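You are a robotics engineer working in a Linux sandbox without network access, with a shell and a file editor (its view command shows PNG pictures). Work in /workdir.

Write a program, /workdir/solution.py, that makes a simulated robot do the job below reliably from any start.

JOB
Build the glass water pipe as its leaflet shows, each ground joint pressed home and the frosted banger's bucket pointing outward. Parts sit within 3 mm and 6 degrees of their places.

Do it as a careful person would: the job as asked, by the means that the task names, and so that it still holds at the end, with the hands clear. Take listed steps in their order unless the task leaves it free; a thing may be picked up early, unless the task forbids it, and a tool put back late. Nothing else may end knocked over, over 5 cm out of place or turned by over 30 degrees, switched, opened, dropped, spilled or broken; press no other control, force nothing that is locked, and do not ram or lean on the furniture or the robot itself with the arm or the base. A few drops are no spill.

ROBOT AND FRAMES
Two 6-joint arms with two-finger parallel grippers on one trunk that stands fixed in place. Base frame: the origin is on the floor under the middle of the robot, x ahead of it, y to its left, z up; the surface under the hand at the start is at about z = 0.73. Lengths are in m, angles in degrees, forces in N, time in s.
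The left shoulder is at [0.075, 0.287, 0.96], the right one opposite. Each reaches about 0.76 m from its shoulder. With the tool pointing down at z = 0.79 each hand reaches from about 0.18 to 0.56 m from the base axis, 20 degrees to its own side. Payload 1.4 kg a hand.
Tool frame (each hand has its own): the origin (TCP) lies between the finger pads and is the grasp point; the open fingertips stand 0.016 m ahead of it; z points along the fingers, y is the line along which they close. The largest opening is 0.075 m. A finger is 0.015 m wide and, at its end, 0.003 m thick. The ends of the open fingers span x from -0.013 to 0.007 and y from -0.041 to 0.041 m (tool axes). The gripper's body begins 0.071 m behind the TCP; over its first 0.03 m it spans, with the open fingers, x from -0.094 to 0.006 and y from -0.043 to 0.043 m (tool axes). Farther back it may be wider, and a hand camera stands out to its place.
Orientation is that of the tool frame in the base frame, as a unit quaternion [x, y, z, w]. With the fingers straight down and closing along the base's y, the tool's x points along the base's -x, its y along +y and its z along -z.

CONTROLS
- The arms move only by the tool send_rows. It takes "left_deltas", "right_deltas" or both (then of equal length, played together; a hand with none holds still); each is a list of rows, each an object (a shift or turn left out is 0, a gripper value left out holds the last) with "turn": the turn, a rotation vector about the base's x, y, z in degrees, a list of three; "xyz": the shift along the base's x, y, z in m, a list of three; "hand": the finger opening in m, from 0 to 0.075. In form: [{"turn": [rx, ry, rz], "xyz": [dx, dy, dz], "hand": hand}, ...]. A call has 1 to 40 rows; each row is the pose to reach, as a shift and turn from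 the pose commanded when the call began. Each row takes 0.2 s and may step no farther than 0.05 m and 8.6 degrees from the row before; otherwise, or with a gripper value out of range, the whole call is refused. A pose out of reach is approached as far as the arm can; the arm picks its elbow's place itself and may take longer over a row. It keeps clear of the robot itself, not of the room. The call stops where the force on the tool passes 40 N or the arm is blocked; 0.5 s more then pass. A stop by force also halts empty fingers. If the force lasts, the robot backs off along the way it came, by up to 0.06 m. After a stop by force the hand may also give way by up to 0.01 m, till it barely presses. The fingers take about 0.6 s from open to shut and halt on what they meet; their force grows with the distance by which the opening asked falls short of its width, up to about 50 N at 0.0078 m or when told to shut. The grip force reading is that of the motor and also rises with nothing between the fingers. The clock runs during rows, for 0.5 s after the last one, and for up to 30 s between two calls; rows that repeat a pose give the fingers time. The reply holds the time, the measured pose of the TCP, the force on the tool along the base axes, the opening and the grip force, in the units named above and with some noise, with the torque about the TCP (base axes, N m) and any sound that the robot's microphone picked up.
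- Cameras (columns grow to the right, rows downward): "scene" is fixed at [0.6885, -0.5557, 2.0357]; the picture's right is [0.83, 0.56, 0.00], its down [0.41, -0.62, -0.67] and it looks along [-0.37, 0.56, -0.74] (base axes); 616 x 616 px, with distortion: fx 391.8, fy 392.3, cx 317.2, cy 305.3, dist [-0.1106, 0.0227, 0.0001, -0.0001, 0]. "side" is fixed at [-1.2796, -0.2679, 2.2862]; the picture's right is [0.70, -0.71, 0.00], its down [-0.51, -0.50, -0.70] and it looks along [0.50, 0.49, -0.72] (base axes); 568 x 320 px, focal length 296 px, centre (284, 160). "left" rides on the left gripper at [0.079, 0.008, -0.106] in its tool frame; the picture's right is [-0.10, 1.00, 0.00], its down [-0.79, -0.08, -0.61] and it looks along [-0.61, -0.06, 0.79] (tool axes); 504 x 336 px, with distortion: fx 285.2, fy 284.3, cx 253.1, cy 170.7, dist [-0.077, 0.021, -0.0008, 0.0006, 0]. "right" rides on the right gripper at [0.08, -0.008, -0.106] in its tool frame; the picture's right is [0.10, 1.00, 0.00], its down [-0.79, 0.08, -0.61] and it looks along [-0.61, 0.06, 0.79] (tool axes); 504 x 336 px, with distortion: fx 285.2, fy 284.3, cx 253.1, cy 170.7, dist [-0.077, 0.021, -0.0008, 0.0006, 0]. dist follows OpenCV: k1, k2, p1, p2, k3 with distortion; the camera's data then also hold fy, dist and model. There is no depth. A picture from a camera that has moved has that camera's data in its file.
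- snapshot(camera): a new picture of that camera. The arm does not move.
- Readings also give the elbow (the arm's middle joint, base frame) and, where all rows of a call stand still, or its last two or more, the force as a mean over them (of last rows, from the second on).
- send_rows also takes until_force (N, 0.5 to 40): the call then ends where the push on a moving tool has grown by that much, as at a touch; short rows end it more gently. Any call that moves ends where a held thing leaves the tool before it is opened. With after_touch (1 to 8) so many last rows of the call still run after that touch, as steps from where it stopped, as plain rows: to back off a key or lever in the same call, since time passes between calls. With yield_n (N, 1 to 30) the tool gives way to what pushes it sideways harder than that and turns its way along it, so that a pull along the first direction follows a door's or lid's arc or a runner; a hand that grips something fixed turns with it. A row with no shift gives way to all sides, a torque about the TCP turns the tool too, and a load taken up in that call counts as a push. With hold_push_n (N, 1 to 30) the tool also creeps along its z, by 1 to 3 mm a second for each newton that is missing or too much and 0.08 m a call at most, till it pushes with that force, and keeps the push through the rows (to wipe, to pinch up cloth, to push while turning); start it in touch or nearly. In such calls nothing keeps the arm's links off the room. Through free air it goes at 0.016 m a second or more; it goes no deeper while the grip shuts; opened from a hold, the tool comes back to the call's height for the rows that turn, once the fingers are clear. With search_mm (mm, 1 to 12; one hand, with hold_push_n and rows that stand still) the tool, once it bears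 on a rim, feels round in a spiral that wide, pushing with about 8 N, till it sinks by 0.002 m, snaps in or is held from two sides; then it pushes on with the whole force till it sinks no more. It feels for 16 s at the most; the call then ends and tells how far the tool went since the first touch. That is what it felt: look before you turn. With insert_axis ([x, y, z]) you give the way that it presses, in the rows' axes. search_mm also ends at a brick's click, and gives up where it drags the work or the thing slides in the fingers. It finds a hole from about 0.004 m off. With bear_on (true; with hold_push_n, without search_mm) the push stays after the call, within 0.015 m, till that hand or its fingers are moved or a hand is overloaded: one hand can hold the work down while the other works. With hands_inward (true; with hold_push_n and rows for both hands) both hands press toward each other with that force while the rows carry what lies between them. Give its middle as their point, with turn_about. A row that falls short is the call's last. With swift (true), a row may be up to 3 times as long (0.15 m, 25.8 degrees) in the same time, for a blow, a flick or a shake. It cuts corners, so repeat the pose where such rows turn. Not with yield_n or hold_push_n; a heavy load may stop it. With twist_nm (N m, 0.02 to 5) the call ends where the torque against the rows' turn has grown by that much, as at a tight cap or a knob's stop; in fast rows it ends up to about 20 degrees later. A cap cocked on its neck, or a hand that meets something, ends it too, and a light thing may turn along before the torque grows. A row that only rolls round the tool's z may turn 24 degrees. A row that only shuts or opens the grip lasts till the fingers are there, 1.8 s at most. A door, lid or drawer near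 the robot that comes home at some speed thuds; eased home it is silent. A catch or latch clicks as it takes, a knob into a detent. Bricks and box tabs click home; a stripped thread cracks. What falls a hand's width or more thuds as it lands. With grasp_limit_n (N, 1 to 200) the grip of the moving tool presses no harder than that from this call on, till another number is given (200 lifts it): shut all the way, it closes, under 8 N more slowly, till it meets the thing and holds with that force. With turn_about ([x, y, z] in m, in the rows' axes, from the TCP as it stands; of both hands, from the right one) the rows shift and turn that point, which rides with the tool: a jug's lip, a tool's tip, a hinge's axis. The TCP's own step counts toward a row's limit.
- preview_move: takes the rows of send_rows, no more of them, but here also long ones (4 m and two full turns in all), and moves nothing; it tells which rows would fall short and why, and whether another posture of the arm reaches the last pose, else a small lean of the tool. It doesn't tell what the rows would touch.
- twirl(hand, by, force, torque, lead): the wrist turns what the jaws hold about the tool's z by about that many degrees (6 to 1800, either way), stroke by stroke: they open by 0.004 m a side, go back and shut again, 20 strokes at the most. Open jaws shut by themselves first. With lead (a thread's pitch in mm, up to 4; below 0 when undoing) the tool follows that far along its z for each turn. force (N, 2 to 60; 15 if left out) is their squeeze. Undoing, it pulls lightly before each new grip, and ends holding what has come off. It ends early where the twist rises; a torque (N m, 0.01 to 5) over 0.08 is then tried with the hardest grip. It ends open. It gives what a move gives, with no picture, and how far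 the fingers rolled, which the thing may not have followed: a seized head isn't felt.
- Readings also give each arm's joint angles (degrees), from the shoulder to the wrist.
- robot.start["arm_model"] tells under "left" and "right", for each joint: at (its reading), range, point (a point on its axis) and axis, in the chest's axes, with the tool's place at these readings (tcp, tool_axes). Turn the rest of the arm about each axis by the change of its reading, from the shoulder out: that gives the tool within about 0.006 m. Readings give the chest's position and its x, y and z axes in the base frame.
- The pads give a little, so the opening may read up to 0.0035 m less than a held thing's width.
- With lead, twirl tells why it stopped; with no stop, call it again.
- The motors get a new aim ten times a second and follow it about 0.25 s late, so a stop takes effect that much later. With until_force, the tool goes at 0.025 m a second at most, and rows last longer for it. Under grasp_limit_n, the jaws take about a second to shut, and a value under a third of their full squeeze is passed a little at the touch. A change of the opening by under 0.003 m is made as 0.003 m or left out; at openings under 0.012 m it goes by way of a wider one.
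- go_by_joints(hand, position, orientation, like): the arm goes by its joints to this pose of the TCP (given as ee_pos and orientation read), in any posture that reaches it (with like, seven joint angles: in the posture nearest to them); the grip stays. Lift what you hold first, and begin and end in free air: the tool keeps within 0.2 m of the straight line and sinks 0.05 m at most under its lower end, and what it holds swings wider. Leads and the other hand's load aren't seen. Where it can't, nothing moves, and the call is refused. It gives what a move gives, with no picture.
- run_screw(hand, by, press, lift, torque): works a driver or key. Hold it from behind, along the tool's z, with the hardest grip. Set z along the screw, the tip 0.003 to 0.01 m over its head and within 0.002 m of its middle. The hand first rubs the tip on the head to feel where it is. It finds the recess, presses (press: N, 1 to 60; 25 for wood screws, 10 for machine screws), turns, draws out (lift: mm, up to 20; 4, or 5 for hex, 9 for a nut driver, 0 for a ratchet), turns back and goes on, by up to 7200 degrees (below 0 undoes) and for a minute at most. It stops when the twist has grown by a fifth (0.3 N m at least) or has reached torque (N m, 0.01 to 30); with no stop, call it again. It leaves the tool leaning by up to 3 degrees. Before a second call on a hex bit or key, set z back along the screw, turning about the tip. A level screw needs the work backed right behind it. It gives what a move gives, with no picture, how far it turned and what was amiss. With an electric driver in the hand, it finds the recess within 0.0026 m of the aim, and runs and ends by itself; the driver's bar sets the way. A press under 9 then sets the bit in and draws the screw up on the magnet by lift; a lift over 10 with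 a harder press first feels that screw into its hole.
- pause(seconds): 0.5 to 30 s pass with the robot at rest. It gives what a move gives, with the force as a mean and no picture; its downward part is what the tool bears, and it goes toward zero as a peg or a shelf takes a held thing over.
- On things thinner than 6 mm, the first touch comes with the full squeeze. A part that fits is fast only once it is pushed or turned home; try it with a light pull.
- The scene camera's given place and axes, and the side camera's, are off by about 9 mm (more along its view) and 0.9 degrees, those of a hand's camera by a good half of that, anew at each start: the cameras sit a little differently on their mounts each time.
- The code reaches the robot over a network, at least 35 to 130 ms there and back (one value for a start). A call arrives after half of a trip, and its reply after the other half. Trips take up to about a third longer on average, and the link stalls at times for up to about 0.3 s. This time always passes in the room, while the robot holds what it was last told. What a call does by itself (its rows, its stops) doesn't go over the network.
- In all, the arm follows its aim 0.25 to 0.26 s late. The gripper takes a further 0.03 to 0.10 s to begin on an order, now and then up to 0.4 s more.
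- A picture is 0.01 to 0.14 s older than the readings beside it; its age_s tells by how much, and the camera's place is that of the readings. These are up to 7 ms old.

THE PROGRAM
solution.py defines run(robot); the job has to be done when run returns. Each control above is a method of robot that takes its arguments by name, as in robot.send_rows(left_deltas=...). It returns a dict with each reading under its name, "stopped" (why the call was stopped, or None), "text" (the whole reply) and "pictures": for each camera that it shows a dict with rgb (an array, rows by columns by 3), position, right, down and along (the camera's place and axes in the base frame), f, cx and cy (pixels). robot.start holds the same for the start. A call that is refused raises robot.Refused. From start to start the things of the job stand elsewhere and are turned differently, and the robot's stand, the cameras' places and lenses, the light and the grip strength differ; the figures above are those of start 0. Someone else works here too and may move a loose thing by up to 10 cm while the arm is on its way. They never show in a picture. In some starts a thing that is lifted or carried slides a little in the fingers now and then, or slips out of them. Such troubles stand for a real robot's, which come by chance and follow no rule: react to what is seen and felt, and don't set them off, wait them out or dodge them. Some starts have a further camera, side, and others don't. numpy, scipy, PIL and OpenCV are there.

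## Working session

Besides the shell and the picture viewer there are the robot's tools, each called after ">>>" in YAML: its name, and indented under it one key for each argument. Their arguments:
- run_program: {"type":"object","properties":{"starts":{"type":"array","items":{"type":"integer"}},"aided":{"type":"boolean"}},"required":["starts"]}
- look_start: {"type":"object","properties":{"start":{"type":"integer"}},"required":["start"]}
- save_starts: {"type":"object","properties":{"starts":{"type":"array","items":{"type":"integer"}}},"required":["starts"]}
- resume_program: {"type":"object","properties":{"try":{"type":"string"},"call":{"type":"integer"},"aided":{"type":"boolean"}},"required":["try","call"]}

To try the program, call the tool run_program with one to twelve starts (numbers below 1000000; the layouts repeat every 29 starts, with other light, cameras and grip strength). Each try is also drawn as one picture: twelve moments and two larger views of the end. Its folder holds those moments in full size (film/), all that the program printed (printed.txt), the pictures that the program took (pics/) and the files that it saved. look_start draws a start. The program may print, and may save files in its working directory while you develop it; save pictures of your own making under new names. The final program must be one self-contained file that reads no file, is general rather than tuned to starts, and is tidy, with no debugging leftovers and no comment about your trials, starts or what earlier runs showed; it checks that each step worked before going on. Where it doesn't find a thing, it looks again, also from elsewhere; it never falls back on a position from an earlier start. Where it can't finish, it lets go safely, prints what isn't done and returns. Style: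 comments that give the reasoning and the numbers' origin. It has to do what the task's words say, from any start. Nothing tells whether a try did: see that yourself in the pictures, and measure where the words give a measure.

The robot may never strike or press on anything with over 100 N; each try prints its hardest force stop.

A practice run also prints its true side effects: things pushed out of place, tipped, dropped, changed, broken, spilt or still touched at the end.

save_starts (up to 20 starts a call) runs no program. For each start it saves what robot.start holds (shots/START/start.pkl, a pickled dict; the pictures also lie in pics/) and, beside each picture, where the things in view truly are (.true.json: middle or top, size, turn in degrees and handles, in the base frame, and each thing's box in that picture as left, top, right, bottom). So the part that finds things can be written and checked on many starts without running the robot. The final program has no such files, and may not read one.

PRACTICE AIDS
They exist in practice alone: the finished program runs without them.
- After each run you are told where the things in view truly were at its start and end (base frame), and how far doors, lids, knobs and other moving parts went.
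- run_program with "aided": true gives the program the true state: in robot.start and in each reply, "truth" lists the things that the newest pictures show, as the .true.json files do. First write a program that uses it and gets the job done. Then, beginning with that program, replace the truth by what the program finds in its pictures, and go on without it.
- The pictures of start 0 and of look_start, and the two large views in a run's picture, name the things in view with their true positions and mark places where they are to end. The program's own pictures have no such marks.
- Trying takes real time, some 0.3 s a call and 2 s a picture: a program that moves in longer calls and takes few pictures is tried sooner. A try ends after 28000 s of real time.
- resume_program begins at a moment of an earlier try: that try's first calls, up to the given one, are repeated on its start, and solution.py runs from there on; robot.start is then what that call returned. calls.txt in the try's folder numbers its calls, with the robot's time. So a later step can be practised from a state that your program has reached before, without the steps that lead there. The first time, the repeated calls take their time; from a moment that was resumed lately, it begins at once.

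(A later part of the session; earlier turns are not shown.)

```bash
cd /workdir; export OMP_NUM_THREADS=1 OPENBLAS_NUM_THREADS=1; grep -A40 "= frosted" runs/019_start1106/log.txt | grep "look\|==\|PRINT\|enter" | head -24 | cut -c1-150; grep -h -A22 "present frosted" runs/021_*/log.txt | grep "look l+r.*reclaim.*inhand" | grep -v "true [456]" | awk '{print $7,$9,$10,$11,$12}' | tr -d '[]' | sed 's/catcher//' | awk '{print}' | head -60 | paste - - -; RAD=70 S=2 python3 show.py 021_start1450 "frosted banger" 247 248; cp /tmp/a.png /tmp/b.png; RAD=70 S=2 python3 show.py 021_start1472 "frosted banger" 235 236; python3 -c "
import cv2,numpy as np
cv2.imwrite('/tmp/a.png',np.vstack([cv2.imread('/tmp/b.png'),cv2.imread('/tmp/a.png')]))"
```

```text
 166  231.4 ===== frosted banger on right rack
 168  242.6     look r 0.1s ag 0.82 err/right rack[0.5 0.5 0.1 1.3] tilt true 0 est 0.8
 171  245.4     look r 0.1s ag 0.72 err/right rack[0.5 0.5 0.1 1.3] tilt true 0 est 0.8
 177  253.3     look r 0.1s ag 0.60 err/reclaim catcher[-0.3 1.8 1.3 0.7] tilt true 0 est 0.3 left [-1.5 -1.4 37.0] pag 0.83 inhand [23.3 14.1 17.0]
 178  257.2   enter frosted banger
 180  257.2     look l+r 0.3s ag 0.52 err/reclaim catcher[-1.6 2.2 2.5 2.6] tilt true 0 est 3.2 left [1.9 -2.6 35.5] pag 0.91 inhand [22.6 14.7 18.3]
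 185  260.4     look l+r 0.3s ag 0.50 err/reclaim catcher[-2.2 1.9 2.7 2.1] tilt true 3 est 0.1 left [0.2 -0.4 29.6] pag 0.88 inhand [22.6 14.7 18.1]
 191  266.1     look l+r 0.3s ag 0.38 err/reclaim catcher[-1.8 1.3 3.1 2.2] tilt true 3 est 0.6 left [0.1 0.3 17.3] pag 0.87 inhand [22.8 14.7 18.0]
 195  269.0     look l+r 0.3s ag 0.41 err/reclaim catcher[-2.1 1.7 2.8 2.3] tilt true 3 est 0.6 left [1.5 1.0 35.6] pag 0.89 inhand [22.8 14.7 17.9]
 200  272.4     look l+r 0.3s ag 0.41 err/reclaim catcher[-1.6 1.4 1.9 2.3] tilt true 4 est 0.6 left [-0.6 0.1 27.5] pag 0.88 inhand [22.9 14.7 17.8]
 206  277.9     look l+r 0.3s ag 0.36 err/reclaim catcher[-1.7 1.3 2.0 3.0] tilt true 3 est 0.5 left [0.9 0.3 17.4] pag 0.88 inhand [23.0 14.6 17.7]
 210  280.6     look l+r 0.3s ag 0.43 err/reclaim catcher[-2.0 1.0 1.7 3.0] tilt true 3 est 0.7 left [1.2 0.7 35.8] pag 0.89 inhand [23.1 14.7 17.3]
 215  283.9     look l+r 0.3s ag 0.44 err/reclaim catcher[-2.0 1.7 1.5 3.5] tilt true 3 est 0.4 left [-2.0 -1.2 27.8] pag 0.89 inhand [23.1 14.7 17.3]
 221  288.9     look l+r 0.3s ag 0.45 err/reclaim catcher[-1.6 1.4 2.5 3.4] tilt true 3 est 0.1 left [-2.2 2.1 17.8] pag 0.86 inhand [23.4 14.7 17.2]
 225  291.7     look l+r 0.3s ag 0.43 err/reclaim catcher[-2.1 1.2 2.0 3.4] tilt true 3 est 0.3 left [-1.6 2.2 29.3] pag 0.88 inhand [23.3 14.7 17.2]
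 230  295.0     look l+r 0.3s ag 0.42 err/reclaim catcher[-1.5 1.3 1.8 3.2] tilt true 4 est 0.2 left [-1.5 0.2 27.5] pag 0.87 inhand [23.4 14.7 17.2]
 236  300.4     look l+r 0.3s ag 0.44 err/reclaim catcher[-1.7 1.5 1.8 3.1] tilt true 4 est 0.3 left [-0.2 -0.9 17.6] pag 0.89 inhand [23.5 14.6 17.1]
 240  303.2     look l+r 0.3s ag 0.47 err/reclaim catcher[-1.8 1.3 2.2 3.2] tilt true 4 est 0.2 left [-1.2 -1.7 29.2] pag 0.88 inhand [23.5 14.6 17.0]
 361  459.3 ===== frosted banger on None
 363  462.0     look l 0.2s ag 0.01 err[-3.3 43.6 -14.6 78.3] tilt true 90 est 0.3
 365  466.9     look l 0.1s
 368  484.5     look r 0.2s ag 0.34 err[0.0 0.3 1.1 -0.3] tilt true 90 est 90.3
 368  484.5 PRINT frosted banger: it is not where it was
 369  488.8 ===== frosted banger on None
0.74 -0.9 0.6 0.2 -0.5	0.54 -1.1 1.8 0.6 -0.4	0.63 -0.4 0.3 1.1 -0.8
0.55 0.8 1.7 1.2 0.5	0.52 0.6 1.1 1.3 1.2	0.54 -2.6 2.3 -0.7 0.2
0.72 0.4 0.1 -0.3 0.7	0.58 -0.3 -0.8 0.0 1.1	0.82 -0.3 0.3 0.1 -0.7
0.76 -0.4 1.2 0.5 -0.1	0.79 -0.3 0.1 0.5 -0.6	0.32 -0.0 4.8 -8.1 -0.4
0.78 0.4 -1.0 -0.5 -0.2	0.72 0.8 -0.3 0.2 -0.1	0.79 0.2 -0.2 1.2 -0.1
0.76 0.5 -0.3 0.2 0.0	0.77 0.5 0.4 0.2 -0.0	0.82 0.4 0.7 0.2 0.0
0.64 0.3 0.2 0.4 -0.2	0.61 0.8 0.4 0.3 0.6	0.66 0.6 -0.2 0.9 0.8
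0.71 1.2 -0.6 0.9 0.8	0.73 1.1 -0.3 0.8 0.8	0.69 0.7 -0.7 0.8 0.5
0.75 1.0 -0.3 -0.1 0.9	0.71 0.3 -0.4 0.2 0.4	0.61 0.5 -1.1 0.6 0.3
0.68 -0.0 -0.8 0.8 -0.3	0.75 0.4 -0.1 0.7 -0.2	0.53 0.6 -0.4 -0.7 -0.9
0.51 1.1 0.8 -0.8 -0.3	0.75 1.2 -0.4 0.1 -0.5	0.54 -0.8 0.6 0.7 -0.3
0.59 -0.3 0.9 0.7 -0.6	0.58 -0.9 0.7 1.4 -0.3	0.61 -0.8 0.5 0.8 -0.3
0.65 -0.4 0.4 0.8 -0.6	0.53 -0.6 1.1 1.0 -0.5	0.61 -1.0 -0.4 0.9 -0.2
0.75 -0.9 -0.5 1.4 0.4	0.69 -0.1 -0.2 1.2 0.2	0.69 0.7 -0.9 -0.0 0.4
0.77 0.3 -0.1 -0.2 0.6	0.75 0.7 -0.8 0.7 0.2	0.88 0.5 -0.0 0.2 0.4
0.66 -0.7 -1.1 0.4 -0.1	0.68 -0.8 -1.2 0.5 -0.1	0.76 -1.0 -1.1 0.6 0.1
```

View /tmp/a.png

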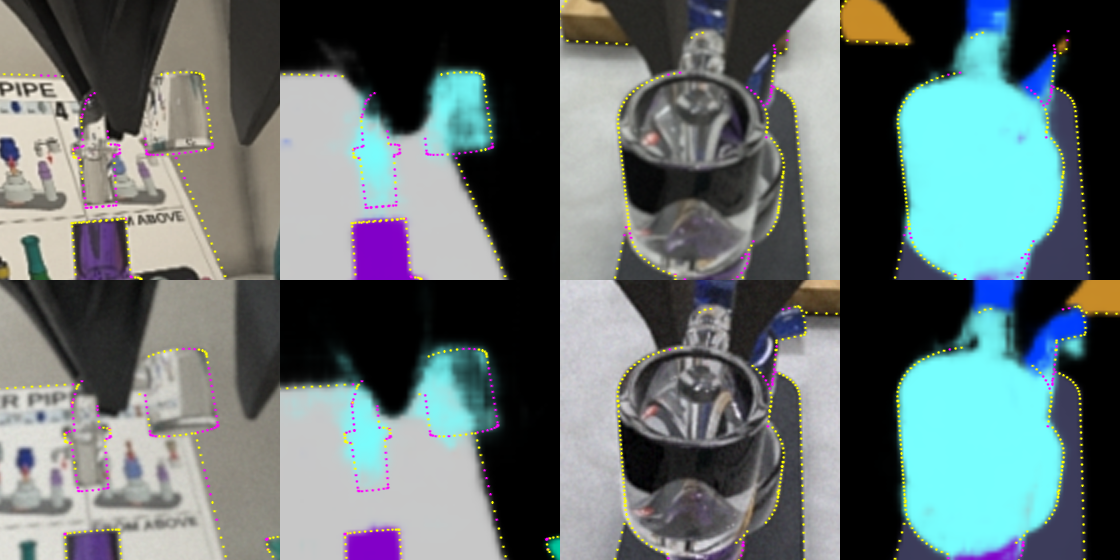

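```bash
cd /workdir; python3 - <<'E'
def sub(p,a,b):
    s=open(p).read();assert s.count(a)==1,(p,a,s.count(a));open(p,'w').write(s.replace(a,b))
e='src/65_eyes.py';t='src/70_task.py';pl='src/55_plan.py'
sub(e,'''        part.local = max(swings, key=lambda local: likeness(windows, arm.pose @ local))
        self.doubt(part, 4)
        self.update(views)
        if world.agreement(views, part) < max(before + 0.15, 0.45):
            world.restore(saved)
''','''        best = max(before + 0.15, 0.45), saved
        for pose in sorted(arm.pose @ swings, key=lambda pose: -likeness(windows, pose))[:3]:
            part.local = inverse(arm.pose) @ self.climb(part, windows, pose, [0, 2, 4], arm.pose[:3, :3])[1]
            self.doubt(part, 3)
            self.update(views)
            best = max(best, (world.agreement(views, part), world.save()), key=lambda result: result[0])
            world.restore(saved)
        world.restore(best[1])
''')
sub(e,'''    def climb(body, windows, pose, ways):
''','''    def climb(body, windows, pose, ways, axes=np.eye(3)):
''')
sub(e,"about = frame(carry(pose, body.middle))\n","about = frame(carry(pose, body.middle), axes)\n")
sub(t,'''        if opening is not None and opening < arm.opening - 0.01:
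            self.hands.fingers(arm, opening)
        widest, other = max(arm.opening, opening or 0), self.other(arm)
        legs = self.planner.route(arm, pose, widest, -2 * MM)
        if (legs is None or min(room.min() for _, room in legs) < 0.02) and not self.load(other) and self.park(other):
            legs = self.planner.route(arm, pose, widest, -2 * MM)
        if legs is None:
            raise Setback("there is no clear way")
        if not self.hands.follow(arm, legs, opening):
            raise Setback("the arm was stopped on its way")

    def try_going(self, arm, pose, opening=None):
        """Like go, for poses in the open that can be done without. Tells whether the arm got there."""
        legs = None if pose is None else self.planner.route(arm, pose, opening or arm.opening, 0.015)
        return legs is not None and self.hands.follow(arm, legs, opening)
''','''        if opening is not None and not self.set_opening(arm, opening):
            raise Setback("there is no room to move the fingers")
        legs, other = self.planner.route(arm, pose, -2 * MM), self.other(arm)
        if (legs is None or min(room.min() for _, room in legs) < 0.02) and not self.load(other) and self.park(other):
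            legs = self.planner.route(arm, pose, -2 * MM)
        if legs is None:
            raise Setback("there is no clear way")
        if not self.hands.follow(arm, legs):
            raise Setback("the arm was stopped on its way")

    def try_going(self, arm, pose):
        """Like go, for poses in the open that can be done without. Tells whether the arm got there."""
        legs = None if pose is None else self.planner.route(arm, pose, 0.015)
        return legs is not None and self.hands.follow(arm, legs)

    def set_opening(self, arm, opening):
        """Open or narrow empty fingers where nothing is between or beside them: here, higher up or else parked."""
        if abs(opening - arm.opening) < 3 * MM:  # the gripper makes no smaller change
            return True
        for pose in (arm.pose, shifted(arm.pose, 0.04 * UP), PARK[arm.side]):
            room = self.planner.room(arm, np.array([pose] * 5), np.linspace(arm.opening, opening, 5), sweep=())
            if room.min() > 0.012 and (pose is arm.pose or self.try_going(arm, pose)):
                return self.hands.fingers(arm, opening)
        return False
''')
sub(t,'''        return self.try_going(arm, self.planner.viewpoint(arm, target, distance, **options), 0.075)
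''','''        return self.set_opening(arm, 0.075) and self.try_going(arm, self.planner.viewpoint(arm, target, distance, **options))
''')
sub(t,'''                    self.try_going(arm, frame(place * mirror, tool_axes(yaw * arm.side * DEG, pitch * DEG)), 0.075)
''','''                    self.try_going(arm, frame(place * mirror, tool_axes(yaw * arm.side * DEG, pitch * DEG)))
                    self.set_opening(arm, 0.075)
''')
sub(pl,'''    def route(self, arm, goal, opening, least=0.0):''','''    def route(self, arm, goal, least):''')
sub(pl,'''        room = self.room(arm, poses, opening)
        if room[1] < least''','''        room = self.room(arm, poses, arm.opening)
        if room[1] < least''')
sub(pl,"room = self.room(arm, arm.placed(along)[0], opening)","room = self.room(arm, arm.placed(along)[0], arm.opening)")
m='src/60_motion.py'
sub(m,"def follow(self, arm, legs, opening=None):","def follow(self, arm, legs):")
sub(m,"        return self.play(arm, rows, opening)\n","        return self.play(arm, rows)\n")
sub(m,"def glide(self, arm, pose, stride=0.012, still=0, opening=None):","def glide(self, arm, pose, stride=0.012, still=0):")
sub(m,"return self.play(arm, rows + rows[-1:] * still, opening)","return self.play(arm, rows + rows[-1:] * still)")
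sub(t,'''        views = self.eyes.look(*arms)
        self.eyes.confirm(part, views)
        return views
''','''        held, views = part.local, self.eyes.look(*arms)
        self.eyes.confirm(part, views)
        if self.world.agreement(views, part) < 0.6:
            self.eyes.follow_swing(part, views)
        # The hand can make up for a small swing on the spot; after a large one it needs another grip.
        if strict and length(between(held, part.local)[1]) > 25 * DEG:
            raise Setback("it has swung round in the fingers")
        return views
'''.replace('strict and ',''))
sub(t,'''    def present(self, part, goal):
        """Hold the part 22 mm clear over its socket and bring the other hand's camera to watch from the side.
        Gives the arms whose cameras see the joint: none if the base has gone."""''','''    def present(self, part, goal, tried):
        """Hold the part 22 mm clear over its socket and bring the other hand's camera to watch from the side, and from
        another one than those tried. Gives the arms whose cameras see the joint: none if the base has gone."""''')
sub(t,'''unlike=[mouth - arm.camera[:3, 3], UP],''','''unlike=[mouth - arm.camera[:3, 3], UP] + tried,''')
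sub(t,'''        return self.arms if watching else [arm]
''','''        tried.append(mouth - self.other(arm).camera[:3, 3])
        return self.arms if watching else [arm]
''')
sub(t,'''    def enter(self, part, goal, cameras, ledge):
        """Lower the part past a ledge into the socket, and tell whether it went in. If it lands on the rim, it is
        lifted and tried again, offset by the miss that the cameras show, or else to each side in turn."""''','''    def enter(self, part, goal, cameras, ledge, go):
        """Lower the part past a ledge into the socket, and tell whether it went in. If it lands on the rim, it is lifted
        and tried again, offset by the miss that the cameras show, or else to each side in turn, farther with each go."""''')
sub(t,'''            side = 1.5 * MM * np.array([np.cos(attempt * 2.4), np.sin(attempt * 2.4), 0])
''','''            side = turn((attempt + 4 * go) * 137.5 * DEG * UP)[:, 0] * (1.5 + 0.7 * go) * MM  # the golden angle spreads evenly
''')
sub(t,'''        for _ in range(3):
            cameras = self.present(part, goal)
            if cameras and all(self.enter(part, goal, cameras, ledge) for ledge in LEDGES[part.name]):''','''        tried = []
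        for go in range(3):
            cameras = self.present(part, goal, tried)
            if cameras and all(self.enter(part, goal, cameras, ledge, go) for ledge in LEDGES[part.name]):''')
sub(t,'''    def press_home(self, part, goal, push):
        """Lower the part to its seat and press with growing force until the joint snaps home. Gives that force."""''','''    def press_home(self, part, goal, push, regripped):
        """Lower the part to its seat and press with growing force until the joint snaps home. Gives that force.
        A first grip that cannot give the force for the snap would only rock the pipe, and just sets the part in."""''')
sub(t,'''        most, force = min(6 if part.name in DROP_IN else 30, push, MOST_LAG / abs(lags).max()), resting
''','''        most, force = min(30, push, MOST_LAG / abs(lags).max()), resting
        if part.name in DROP_IN or most < SNAP_PUSH and not regripped:
            most = min(most, 6)
''')
sub(t,"force = self.press_home(part, move.goal, move.push)","force = self.press_home(part, move.goal, move.push, in_socket)")
sub(t,'''TOUCH = 3.5 ''','''SNAP_PUSH = 15   # N; the 11 or 12 at which a ground joint snaps, and what the joints' friction takes up
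TOUCH = 3.5 ''')
E
grep -n "route(\|try_going\|follow(" src/*.py dev*.py t_*.py | grep -v "def " | cut -c1-170; export OMP_NUM_THREADS=1 OPENBLAS_NUM_THREADS=1; python3 t_swing.py 021 020 > /tmp/sw.txt; wc -l /tmp/sw.txt; awk '!/swing 0 / || /1465/' /tmp/sw.txt | cut -c1-150
```

```text
src/70_task.py:40:        legs, other = self.planner.route(arm, pose, -2 * MM), self.other(arm)
src/70_task.py:42:            legs = self.planner.route(arm, pose, -2 * MM)
src/70_task.py:45:        if not self.hands.follow(arm, legs):
src/70_task.py:50:        legs = None if pose is None else self.planner.route(arm, pose, 0.015)
src/70_task.py:51:        return legs is not None and self.hands.follow(arm, legs)
src/70_task.py:59:            if room.min() > 0.012 and (pose is arm.pose or self.try_going(arm, pose)):
src/70_task.py:65:        return length((arm.pose - PARK[arm.side])[:3, 3]) > 0.03 and self.try_going(arm, PARK[arm.side])
src/70_task.py:69:        return self.set_opening(arm, 0.075) and self.try_going(arm, self.planner.viewpoint(arm, target, distance, **options))
src/70_task.py:89:                    self.try_going(arm, frame(place * mirror, tool_axes(yaw * arm.side * DEG, pitch * DEG)))
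devdrop.py:14:                al=np.concatenate([a for a,_ in legs]);ro=np.concatenate([r for _,r in legs]);k=max(2,int(len(al)*rng.uniform(.1,.6)));follow(arm,[(al[:k],r
devdrop.py:16:        return follow(arm,legs,opening)
t_route.py:15:    arm=p.parent;print('here',why(arm,arm.pose,arm.opening));g=eval(sys.argv[4]);print('goal',why(arm,g,arm.opening),P.route(arm,g,arm.opening,-.002) is not
t_route.py:18:    print(arm.name,m.merit,m.to_seat,'op',op,'here',why(arm,arm.pose,op),'goal',np.round(g[:3,3],3),why(arm,g,op),why(arm,g,m.width+m.spare),[P.route(arm,g,
52 /tmp/sw.txt
021_start1457 109 long downstem 1 ag 0.35 -> 0.61 pts 62 swing 12 tilt true 80 est 72 [ 1.7 -4.2 -1.1] 0.3s
021_start1457 111 long downstem 1 ag 0.27 -> 0.50 pts 55 swing 16 tilt true 80 est 68 [ 1.  -5.7 -0. ] 0.3s
021_start1461 214 frosted banger 1 ag 0.35 -> 0.86 pts 80 swing 21 tilt true 21 est 21 [-0.8  0.7 -1.8] 0.6s
021_start1465 257 frosted banger 1 ag 0.16 -> 0.55 pts 44 swing 54 tilt true 57 est 54 [-1.2 -1.4 -2.4] 0.5s
021_start1465 260 frosted banger 2 ag 0.13 -> 0.52 pts 144 swing 57 tilt true 56 est 57 [-1.6  1.8 -1.8] 1.0s
021_start1465 265 frosted banger 2 ag 0.07 -> 0.48 pts 140 swing 59 tilt true 56 est 59 [-0.6  1.5 -3.4] 1.0s
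021_start1465 271 frosted banger 2 ag 0.11 -> 0.11 pts 147 swing 0 tilt true 55 est 1 [ -1.1  19.3 -16.6] 1.0s
021_start1465 275 frosted banger 2 ag 0.17 -> 0.50 pts 118 swing 57 tilt true 56 est 57 [-1.4  1.  -1.3] 0.9s
021_start1465 281 frosted banger 2 ag 0.12 -> 0.12 pts 152 swing 0 tilt true 54 est 2 [ -1.4  18.2 -16.7] 0.8s
021_start1465 285 frosted banger 2 ag 0.11 -> 0.58 pts 146 swing 57 tilt true 54 est 55 [-1.5 -0.  -0.7] 0.8s
021_start1465 290 frosted banger 2 ag 0.07 -> 0.54 pts 142 swing 57 tilt true 56 est 57 [-1.   2.  -2.4] 0.8s
021_start1465 296 frosted banger 2 ag 0.03 -> 0.55 pts 125 swing 51 tilt true 51 est 50 [-0.5  0.8 -0.4] 0.8s
021_start1465 300 frosted banger 2 ag 0.07 -> 0.48 pts 126 swing 50 tilt true 51 est 49 [-0.7  0.4 -0.4] 0.9s
021_start1465 306 frosted banger 2 ag 0.04 -> 0.49 pts 123 swing 51 tilt true 49 est 51 [-0.7  2.1 -1.5] 0.9s
021_start1465 310 frosted banger 2 ag 0.02 -> 0.61 pts 127 swing 50 tilt true 51 est 52 [-1.1  0.3 -0.8] 0.9s
021_start1465 315 frosted banger 2 ag 0.02 -> 0.53 pts 130 swing 50 tilt true 49 est 50 [-0.7  1.2 -1.3] 0.9s
021_start1465 320 frosted banger 2 ag 0.06 -> 0.55 pts 130 swing 50 tilt true 49 est 50 [-0.6  1.5 -0.7] 0.9s
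```

```bash
cd /workdir; python3 - <<'E'
def sub(p,a,b):
    s=open(p).read();assert s.count(a)==1,(p,a,s.count(a));open(p,'w').write(s.replace(a,b))
sub('src/65_eyes.py','max(before + 0.15, 0.45), saved','max(before + 0.3, 0.45), saved')
sub('src/70_task.py','if self.world.agreement(views, part) < 0.6:\n            self.eyes.follow','if self.world.agreement(views, part) < 0.5:\n            self.eyes.follow')
sub('devtask.py',"traced(Eyes,'confirm'","traced(Eyes,'follow_swing',lambda s,r,dt,p,v:log('    swing %.1fs -> ag %.2f tilt %.0f'%(dt,s.world.agreement(v,p),angle_between(p.pose[:3,2],UP)/DEG)))\ntraced(Builder,'set_opening',lambda s,r,dt,arm,op:(not r or dt>.05) and log('      set_opening',arm.name,r,'%.2fs'%dt))\ntraced(Eyes,'confirm'")
E
cat devdrop.py; sed -i 's/P.route(arm,g,arm.opening,-.002)/P.route(arm,g,-.002)/;s/P.route(arm,g,op,-.002)/P.route(arm,g,-.002)/' t_route.py
export OMP_NUM_THREADS=1 OPENBLAS_NUM_THREADS=1; cat > t_open.py <<'E'
from devload import *
for run,n,side,op in (('021_start1463',559,1,.03),('021_start1472',176,-1,.028),('021_start1464',464,-1,.03)):
    R=load(run);w=World();restore(w,R['rec'][n-1]['before']);P=Planner(w);arm=w.arms[side]
    for pose in (arm.pose, shifted(arm.pose, 0.04 * UP), PARK[arm.side]):
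        legs=P.route(arm,pose,.015)
        print(run,np.round(1e3*P.room(arm, np.array([pose] * 5), np.linspace(arm.opening, op, 5), sweep=()),1),legs and [np.round(r.min()*1e3,1) for _,r in legs])
E
python3 t_open.py
```

```text
# ---- stress test (development only): let parts fall on purpose, and take extra pictures of the hard ones
LIMIT.update(pics=460,setbacks=16)
HARD=('frosted banger','small ash catcher','banger liner','bowl lid')
def dev_setup(b,robot):
    rng=np.random.default_rng(int(abs(robot.start['left_ee_pos'][1]*7+robot.start['right_ee_pos'][0])*1e5))
    todo={n:rng.random()<.35 for n in SEATS if rng.random()<(.6 if n in HARD[:2] else .25)};log('DROPS',todo);H=b.hands;extra=set()
    def fall(arm,p):
        log('  DROP',p.name,mm(p.centre));todo.pop(p.name);H.play(arm,[H.aim[arm]]*2,arm.opening+.012);H.play(arm,[H.aim[arm]]*4,0);raise Setback('dropped on purpose')
    follow=H.follow
    def follow2(arm,legs,opening=None):
        p=b.load(arm)
        if p is not None and p.name in todo:
            if not todo[p.name]:
                al=np.concatenate([a for a,_ in legs]);ro=np.concatenate([r for _,r in legs]);k=max(2,int(len(al)*rng.uniform(.1,.6)));follow(arm,[(al[:k],ro[:k])])
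            fall(arm,p)
        return follow(arm,legs,opening)
    H.follow=follow2
    def around(p,arms,n,spot,both=False,**k):
        for _ in range(n):
            arm=arms[rng.integers(len(arms))]
            if b.aim_at(arm,spot+rng.normal(size=3)*.015*(1,1,0),rng.uniform(.13,.26),unlike=list(rng.normal(size=(2,3))),**k): v=b.eyes.look(arm);b.eyes.confirm(p,v)
    locate=b.locate
    def locate2(p):
        locate(p)
        if p.name in HARD and p.parent is None and (p.name,0) not in extra:
            extra.add((p.name,0));log('  extra');around(p,[a for a in b.arms if length(p.centre-SHOULDER[a.side])<.62] or b.arms,7 if p.name in HARD[:2] else 3,p.centre,ignore=[p]);log('  extra done')
    b.locate=locate2
    present=b.present
    def present2(p,goal):
        if p.name in HARD[:2] and (p.name,1) not in extra:
            present(p,goal);extra.add((p.name,1));log('  extra');around(p,[b.other(p.parent)],5,p.centre,ignore=[p]);log('  extra done')
        return present(p,goal)
    b.present=present2
021_start1463 [14.2  9.5  4.7  0.  -4.7] None
021_start1463 [31.6 29.4 27.8 26.7 26.2] [np.float64(14.2), np.float64(31.6)]
021_start1463 [40. 40. 40. 40. 40.] [np.float64(14.1), np.float64(35.0)]
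021_start1472 [14.9 10.   5.1  0.3 -4.3] None
021_start1472 [34.4 32.2 30.4 29.2 28.5] [np.float64(14.9), np.float64(34.4)]
021_start1472 [40. 40. 40. 40. 40.] [np.float64(14.9), np.float64(35.0)]
021_start1464 [19.6 14.2  8.9  4.1  2.2] [np.float64(19.6)]
021_start1464 [40.  40.  40.  40.  39.9] None
021_start1464 [40. 40. 40. 40. 40.] [np.float64(19.6), np.float64(35.0)]
```

```bash
cd /workdir && ls && wc -l src/*.py && cat mk.sh && cat devtask.py
```

```text
c1.py
calls.py
campose.py
classic.py
cmpnets.py
convold.py
data
devassist.py
devdrop.py
devload.py
devpush.py
devrec.py
devsetup.py
devtask.py
devtruth.py
e8.py
enterstat.py
export.py
fing.pkl
fromrun.py
jumps.py
lab
labcheck.py
labels.py
loose1.py
mk.sh
mont.py
net
old
pics
pressstat.py
py
runs
s10.pkl
seeat.py
shapecheck.py
shots
show.py
show_truth.py
showdata.py
showlab.py
showlab2.py
solution.py
solve1.py
src
start0
sysid.py
t_banger.py
t_cover.py
t_d.py
t_find.py
t_find2.py
t_lag.py
t_none.py
t_open.py
t_plan.py
t_route.py
t_shape.py
t_survey.py
t_swing.py
t_tmp.py
t_tmp2.py
t_why.py
train.py
unet.py
    21 src/00_head.py
   107 src/10_math.py
    93 src/20_kin.py
   136 src/30_solids.py
    67 src/40_kit.py
   345 src/50_world.py
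   114 src/52_view.py
   358 src/55_plan.py
   108 src/60_motion.py
   246 src/65_eyes.py
   488 src/70_task.py
   617 src/90_network.py
  2700 total
#!/bin/bash
# development build: library + recorder + a script
cat src/[0-9]*.py devrec.py devtruth.py "$@" > solution.py; python3 -c "import ast;ast.parse(open('solution.py').read())"
# ---- tracing (development only)
import traceback
LOG=[];CUR={'part':None,'robot':None}
def log(*a): r=CUR['robot'];LOG.append('%4d %6.1f '%(r.n,r.clock)+' '.join(str(x) for x in a))
def mm(v): return '['+' '.join('%.1f'%(x*1e3) for x in v)+']'
def nm(x): return getattr(x,'name',None)
def traced(cls,name,after=None,before=None):
    f=getattr(cls,name)
    def g(s,*a,**k):
        if before: before(s,*a,**k)
        t=time.process_time();r=f(s,*a,**k)
        if after:
            try: after(s,r,time.process_time()-t,*a,**k)
            except Exception: log(traceback.format_exc())
        return r
    setattr(cls,name,g)
class Abort(BaseException): pass
LIMIT=dict(pics=300,setbacks=6)
def t_pic(s,r,dt,arm):
    CUR['pics']=CUR.get('pics',0)+1
    if CUR['pics']>LIMIT['pics'] or CUR.get('setbacks',0)>LIMIT['setbacks']: raise Abort
    for t in getattr(CUR['robot'],'last_truth',[]): CUR['truth'].append(t)
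def t_look(s,views,dt,*arms):
    w=s.world;p=CUR['part'];out='look %s %.1fs'%('+'.join(a.name[0] for a in arms),dt);T=CUR['truth'][::-1]
    if p is not None and not p.lost and not w.base.lost:
        par=w.bodies[SEATS[p.name][0]];t=truth_of(p,T);out+=' ag %.2f'%w.agreement(views,p)
        ref=par if isinstance(p.parent,Arm) and length((p.pose-w.seat(p))[:2,3])<.02 or p.parent is par else p.parent if isinstance(p.parent,Body) else None
        if t:
            e=truth_misfit(p,t,p.pose);tr=ref and truth_of(ref,T)
            if tr: e[:3]-=truth_misfit(ref,tr,ref.pose)[:3]
            out+=' err%s%s tilt true %s est %.1f'%('/'+ref.name if tr else '',mm(e),t['tilt'],angle_between(p.pose[:3,2],UP)/DEG)
        if ref is par: out+=' left %s pag %.2f'%(mm((p.pose-w.seat(p))[:3,3]),w.agreement(views,par))
        if isinstance(p.parent,Arm): out+=' inhand %s'%mm(carry(p.local,p.middle))
    log('   ',out)
def t_install(s,p): CUR['part']=p;CUR['robot'].tag=p.name;log('=====',p.name,'on',nm(p.parent))
def t_move(s,m,dt,p,spare,earlier):
    if m is None: return log('  plan none %.1fs'%dt)
    T=p.pose@m.grip;G=m.goal@m.grip;f=lambda T:'yaw %d pitch %d'%(heading(-T[:3,0]+T[:3,2])/DEG,angle_between(T[:3,2],-UP)/DEG*np.sign(-T[2,0]))
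    log('  plan %.1fs'%dt,m.arm.name,'seat' if m.to_seat else 'table %s'%mm(m.goal[:3,3]),'merit %.2f'%m.merit,'grip',mm(m.grip[:3,3]),'w %.0f+%.0f'%(m.width*1e3,spare*1e3),'tilt %d->%d'%(angle_between(p.pose[:3,2],UP)/DEG,angle_between(m.goal[:3,2],UP)/DEG),'pick',f(T),'put',f(G))
def t_play(s,r,dt,arm,aims,opening=None,**k):
    b=brief(s.reply)
    if b or not r or arm.name+'_mean force' in s.reply and len(aims)<14 and abs(s.force(arm)).max()>2.5 or k: log('      play',arm.name[0],len(aims),'F',np.round(s.force(arm),1),'op %.1f'%(arm.opening*1e3),b[:160])
def t_find(s,r,dt,b,*a,**k):
    t=r and truth_of(b,CUR['truth'][::-1]);log('  find',b.name,r,'%.1fs'%dt,mm(truth_misfit(b,t,b.pose)) if t else '')
traced(Hands,'picture',t_pic);traced(Eyes,'look',t_look,lambda s,*a:CUR.update(truth=[]));traced(Builder,'install',None,t_install);traced(Planner,'next_move',t_move);traced(Hands,'play',t_play);traced(Eyes,'find',t_find)
traced(Eyes,'follow_swing',lambda s,r,dt,p,v:log('    swing %.1fs -> ag %.2f tilt %.0f'%(dt,s.world.agreement(v,p),angle_between(p.pose[:3,2],UP)/DEG)))
traced(Builder,'set_opening',lambda s,r,dt,arm,op:(not r or dt>.05) and log('      set_opening',arm.name,r,'%.2fs'%dt))
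traced(Eyes,'confirm',lambda s,r,dt,b,v:(not r or dt>.15) and log('    confirm',b.name,r,'%.2f'%s.world.agreement(v,b)))
for _n in('survey','examine','take','shove','set_down','enter','press_home','present','recover','aim_at','park','inspect'):
    traced(Builder,_n,(lambda n:lambda s,r,dt,*a,**k:n in('aim_at','examine','survey') and r is False and log('  ->',n,r))(_n),(lambda n:lambda s,*a,**k:n not in('aim_at','park') and log('  '+n,a and nm(a[0]) or ''))(_n))
traced(Hands,'settle',lambda s,r,dt,arm,pose,*a,**k:(r is False or length(between(arm.pose,pose)[0])>.003) and log('      settle',r,mm(between(arm.pose,pose)[0])))
traced(Planner,'route',lambda s,r,dt,arm,*a,**k:(r is None or min(x.min() for _,x in r)<.004) and log('      route',arm.name,None if r is None else '%.1f'%(1e3*min(x.min() for _,x in r))))
_print=print
def print(*a): CUR['setbacks']=CUR.get('setbacks',0)+1;log('PRINT',*a);'on purpose' in str(a) or _print('%d'%CUR['robot'].n,*a)
def run(robot):
    robot=CUR['robot']=Spy(robot);t0=time.time()
    try:
        b=Builder(robot);robot.world=b.world;robot.hands=b.hands
        if 'dev_setup' in globals(): dev_setup(b,robot)
        try: b.build()
        except Abort: print('ABORT')
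        b.finish()
        left=[p.name for p in b.parts if p not in b.home]
        print('left',left,'clock %d'%robot.clock,'cpu %d'%time.process_time(),'real %d'%(time.time()-t0),'pics',sum(e['call']=='snapshot' for e in REC))
    except Exception: print(traceback.format_exc()[-700:])
    finally: robot.save();open('log.txt','w').write('\n'.join(LOG)+'\n')
```

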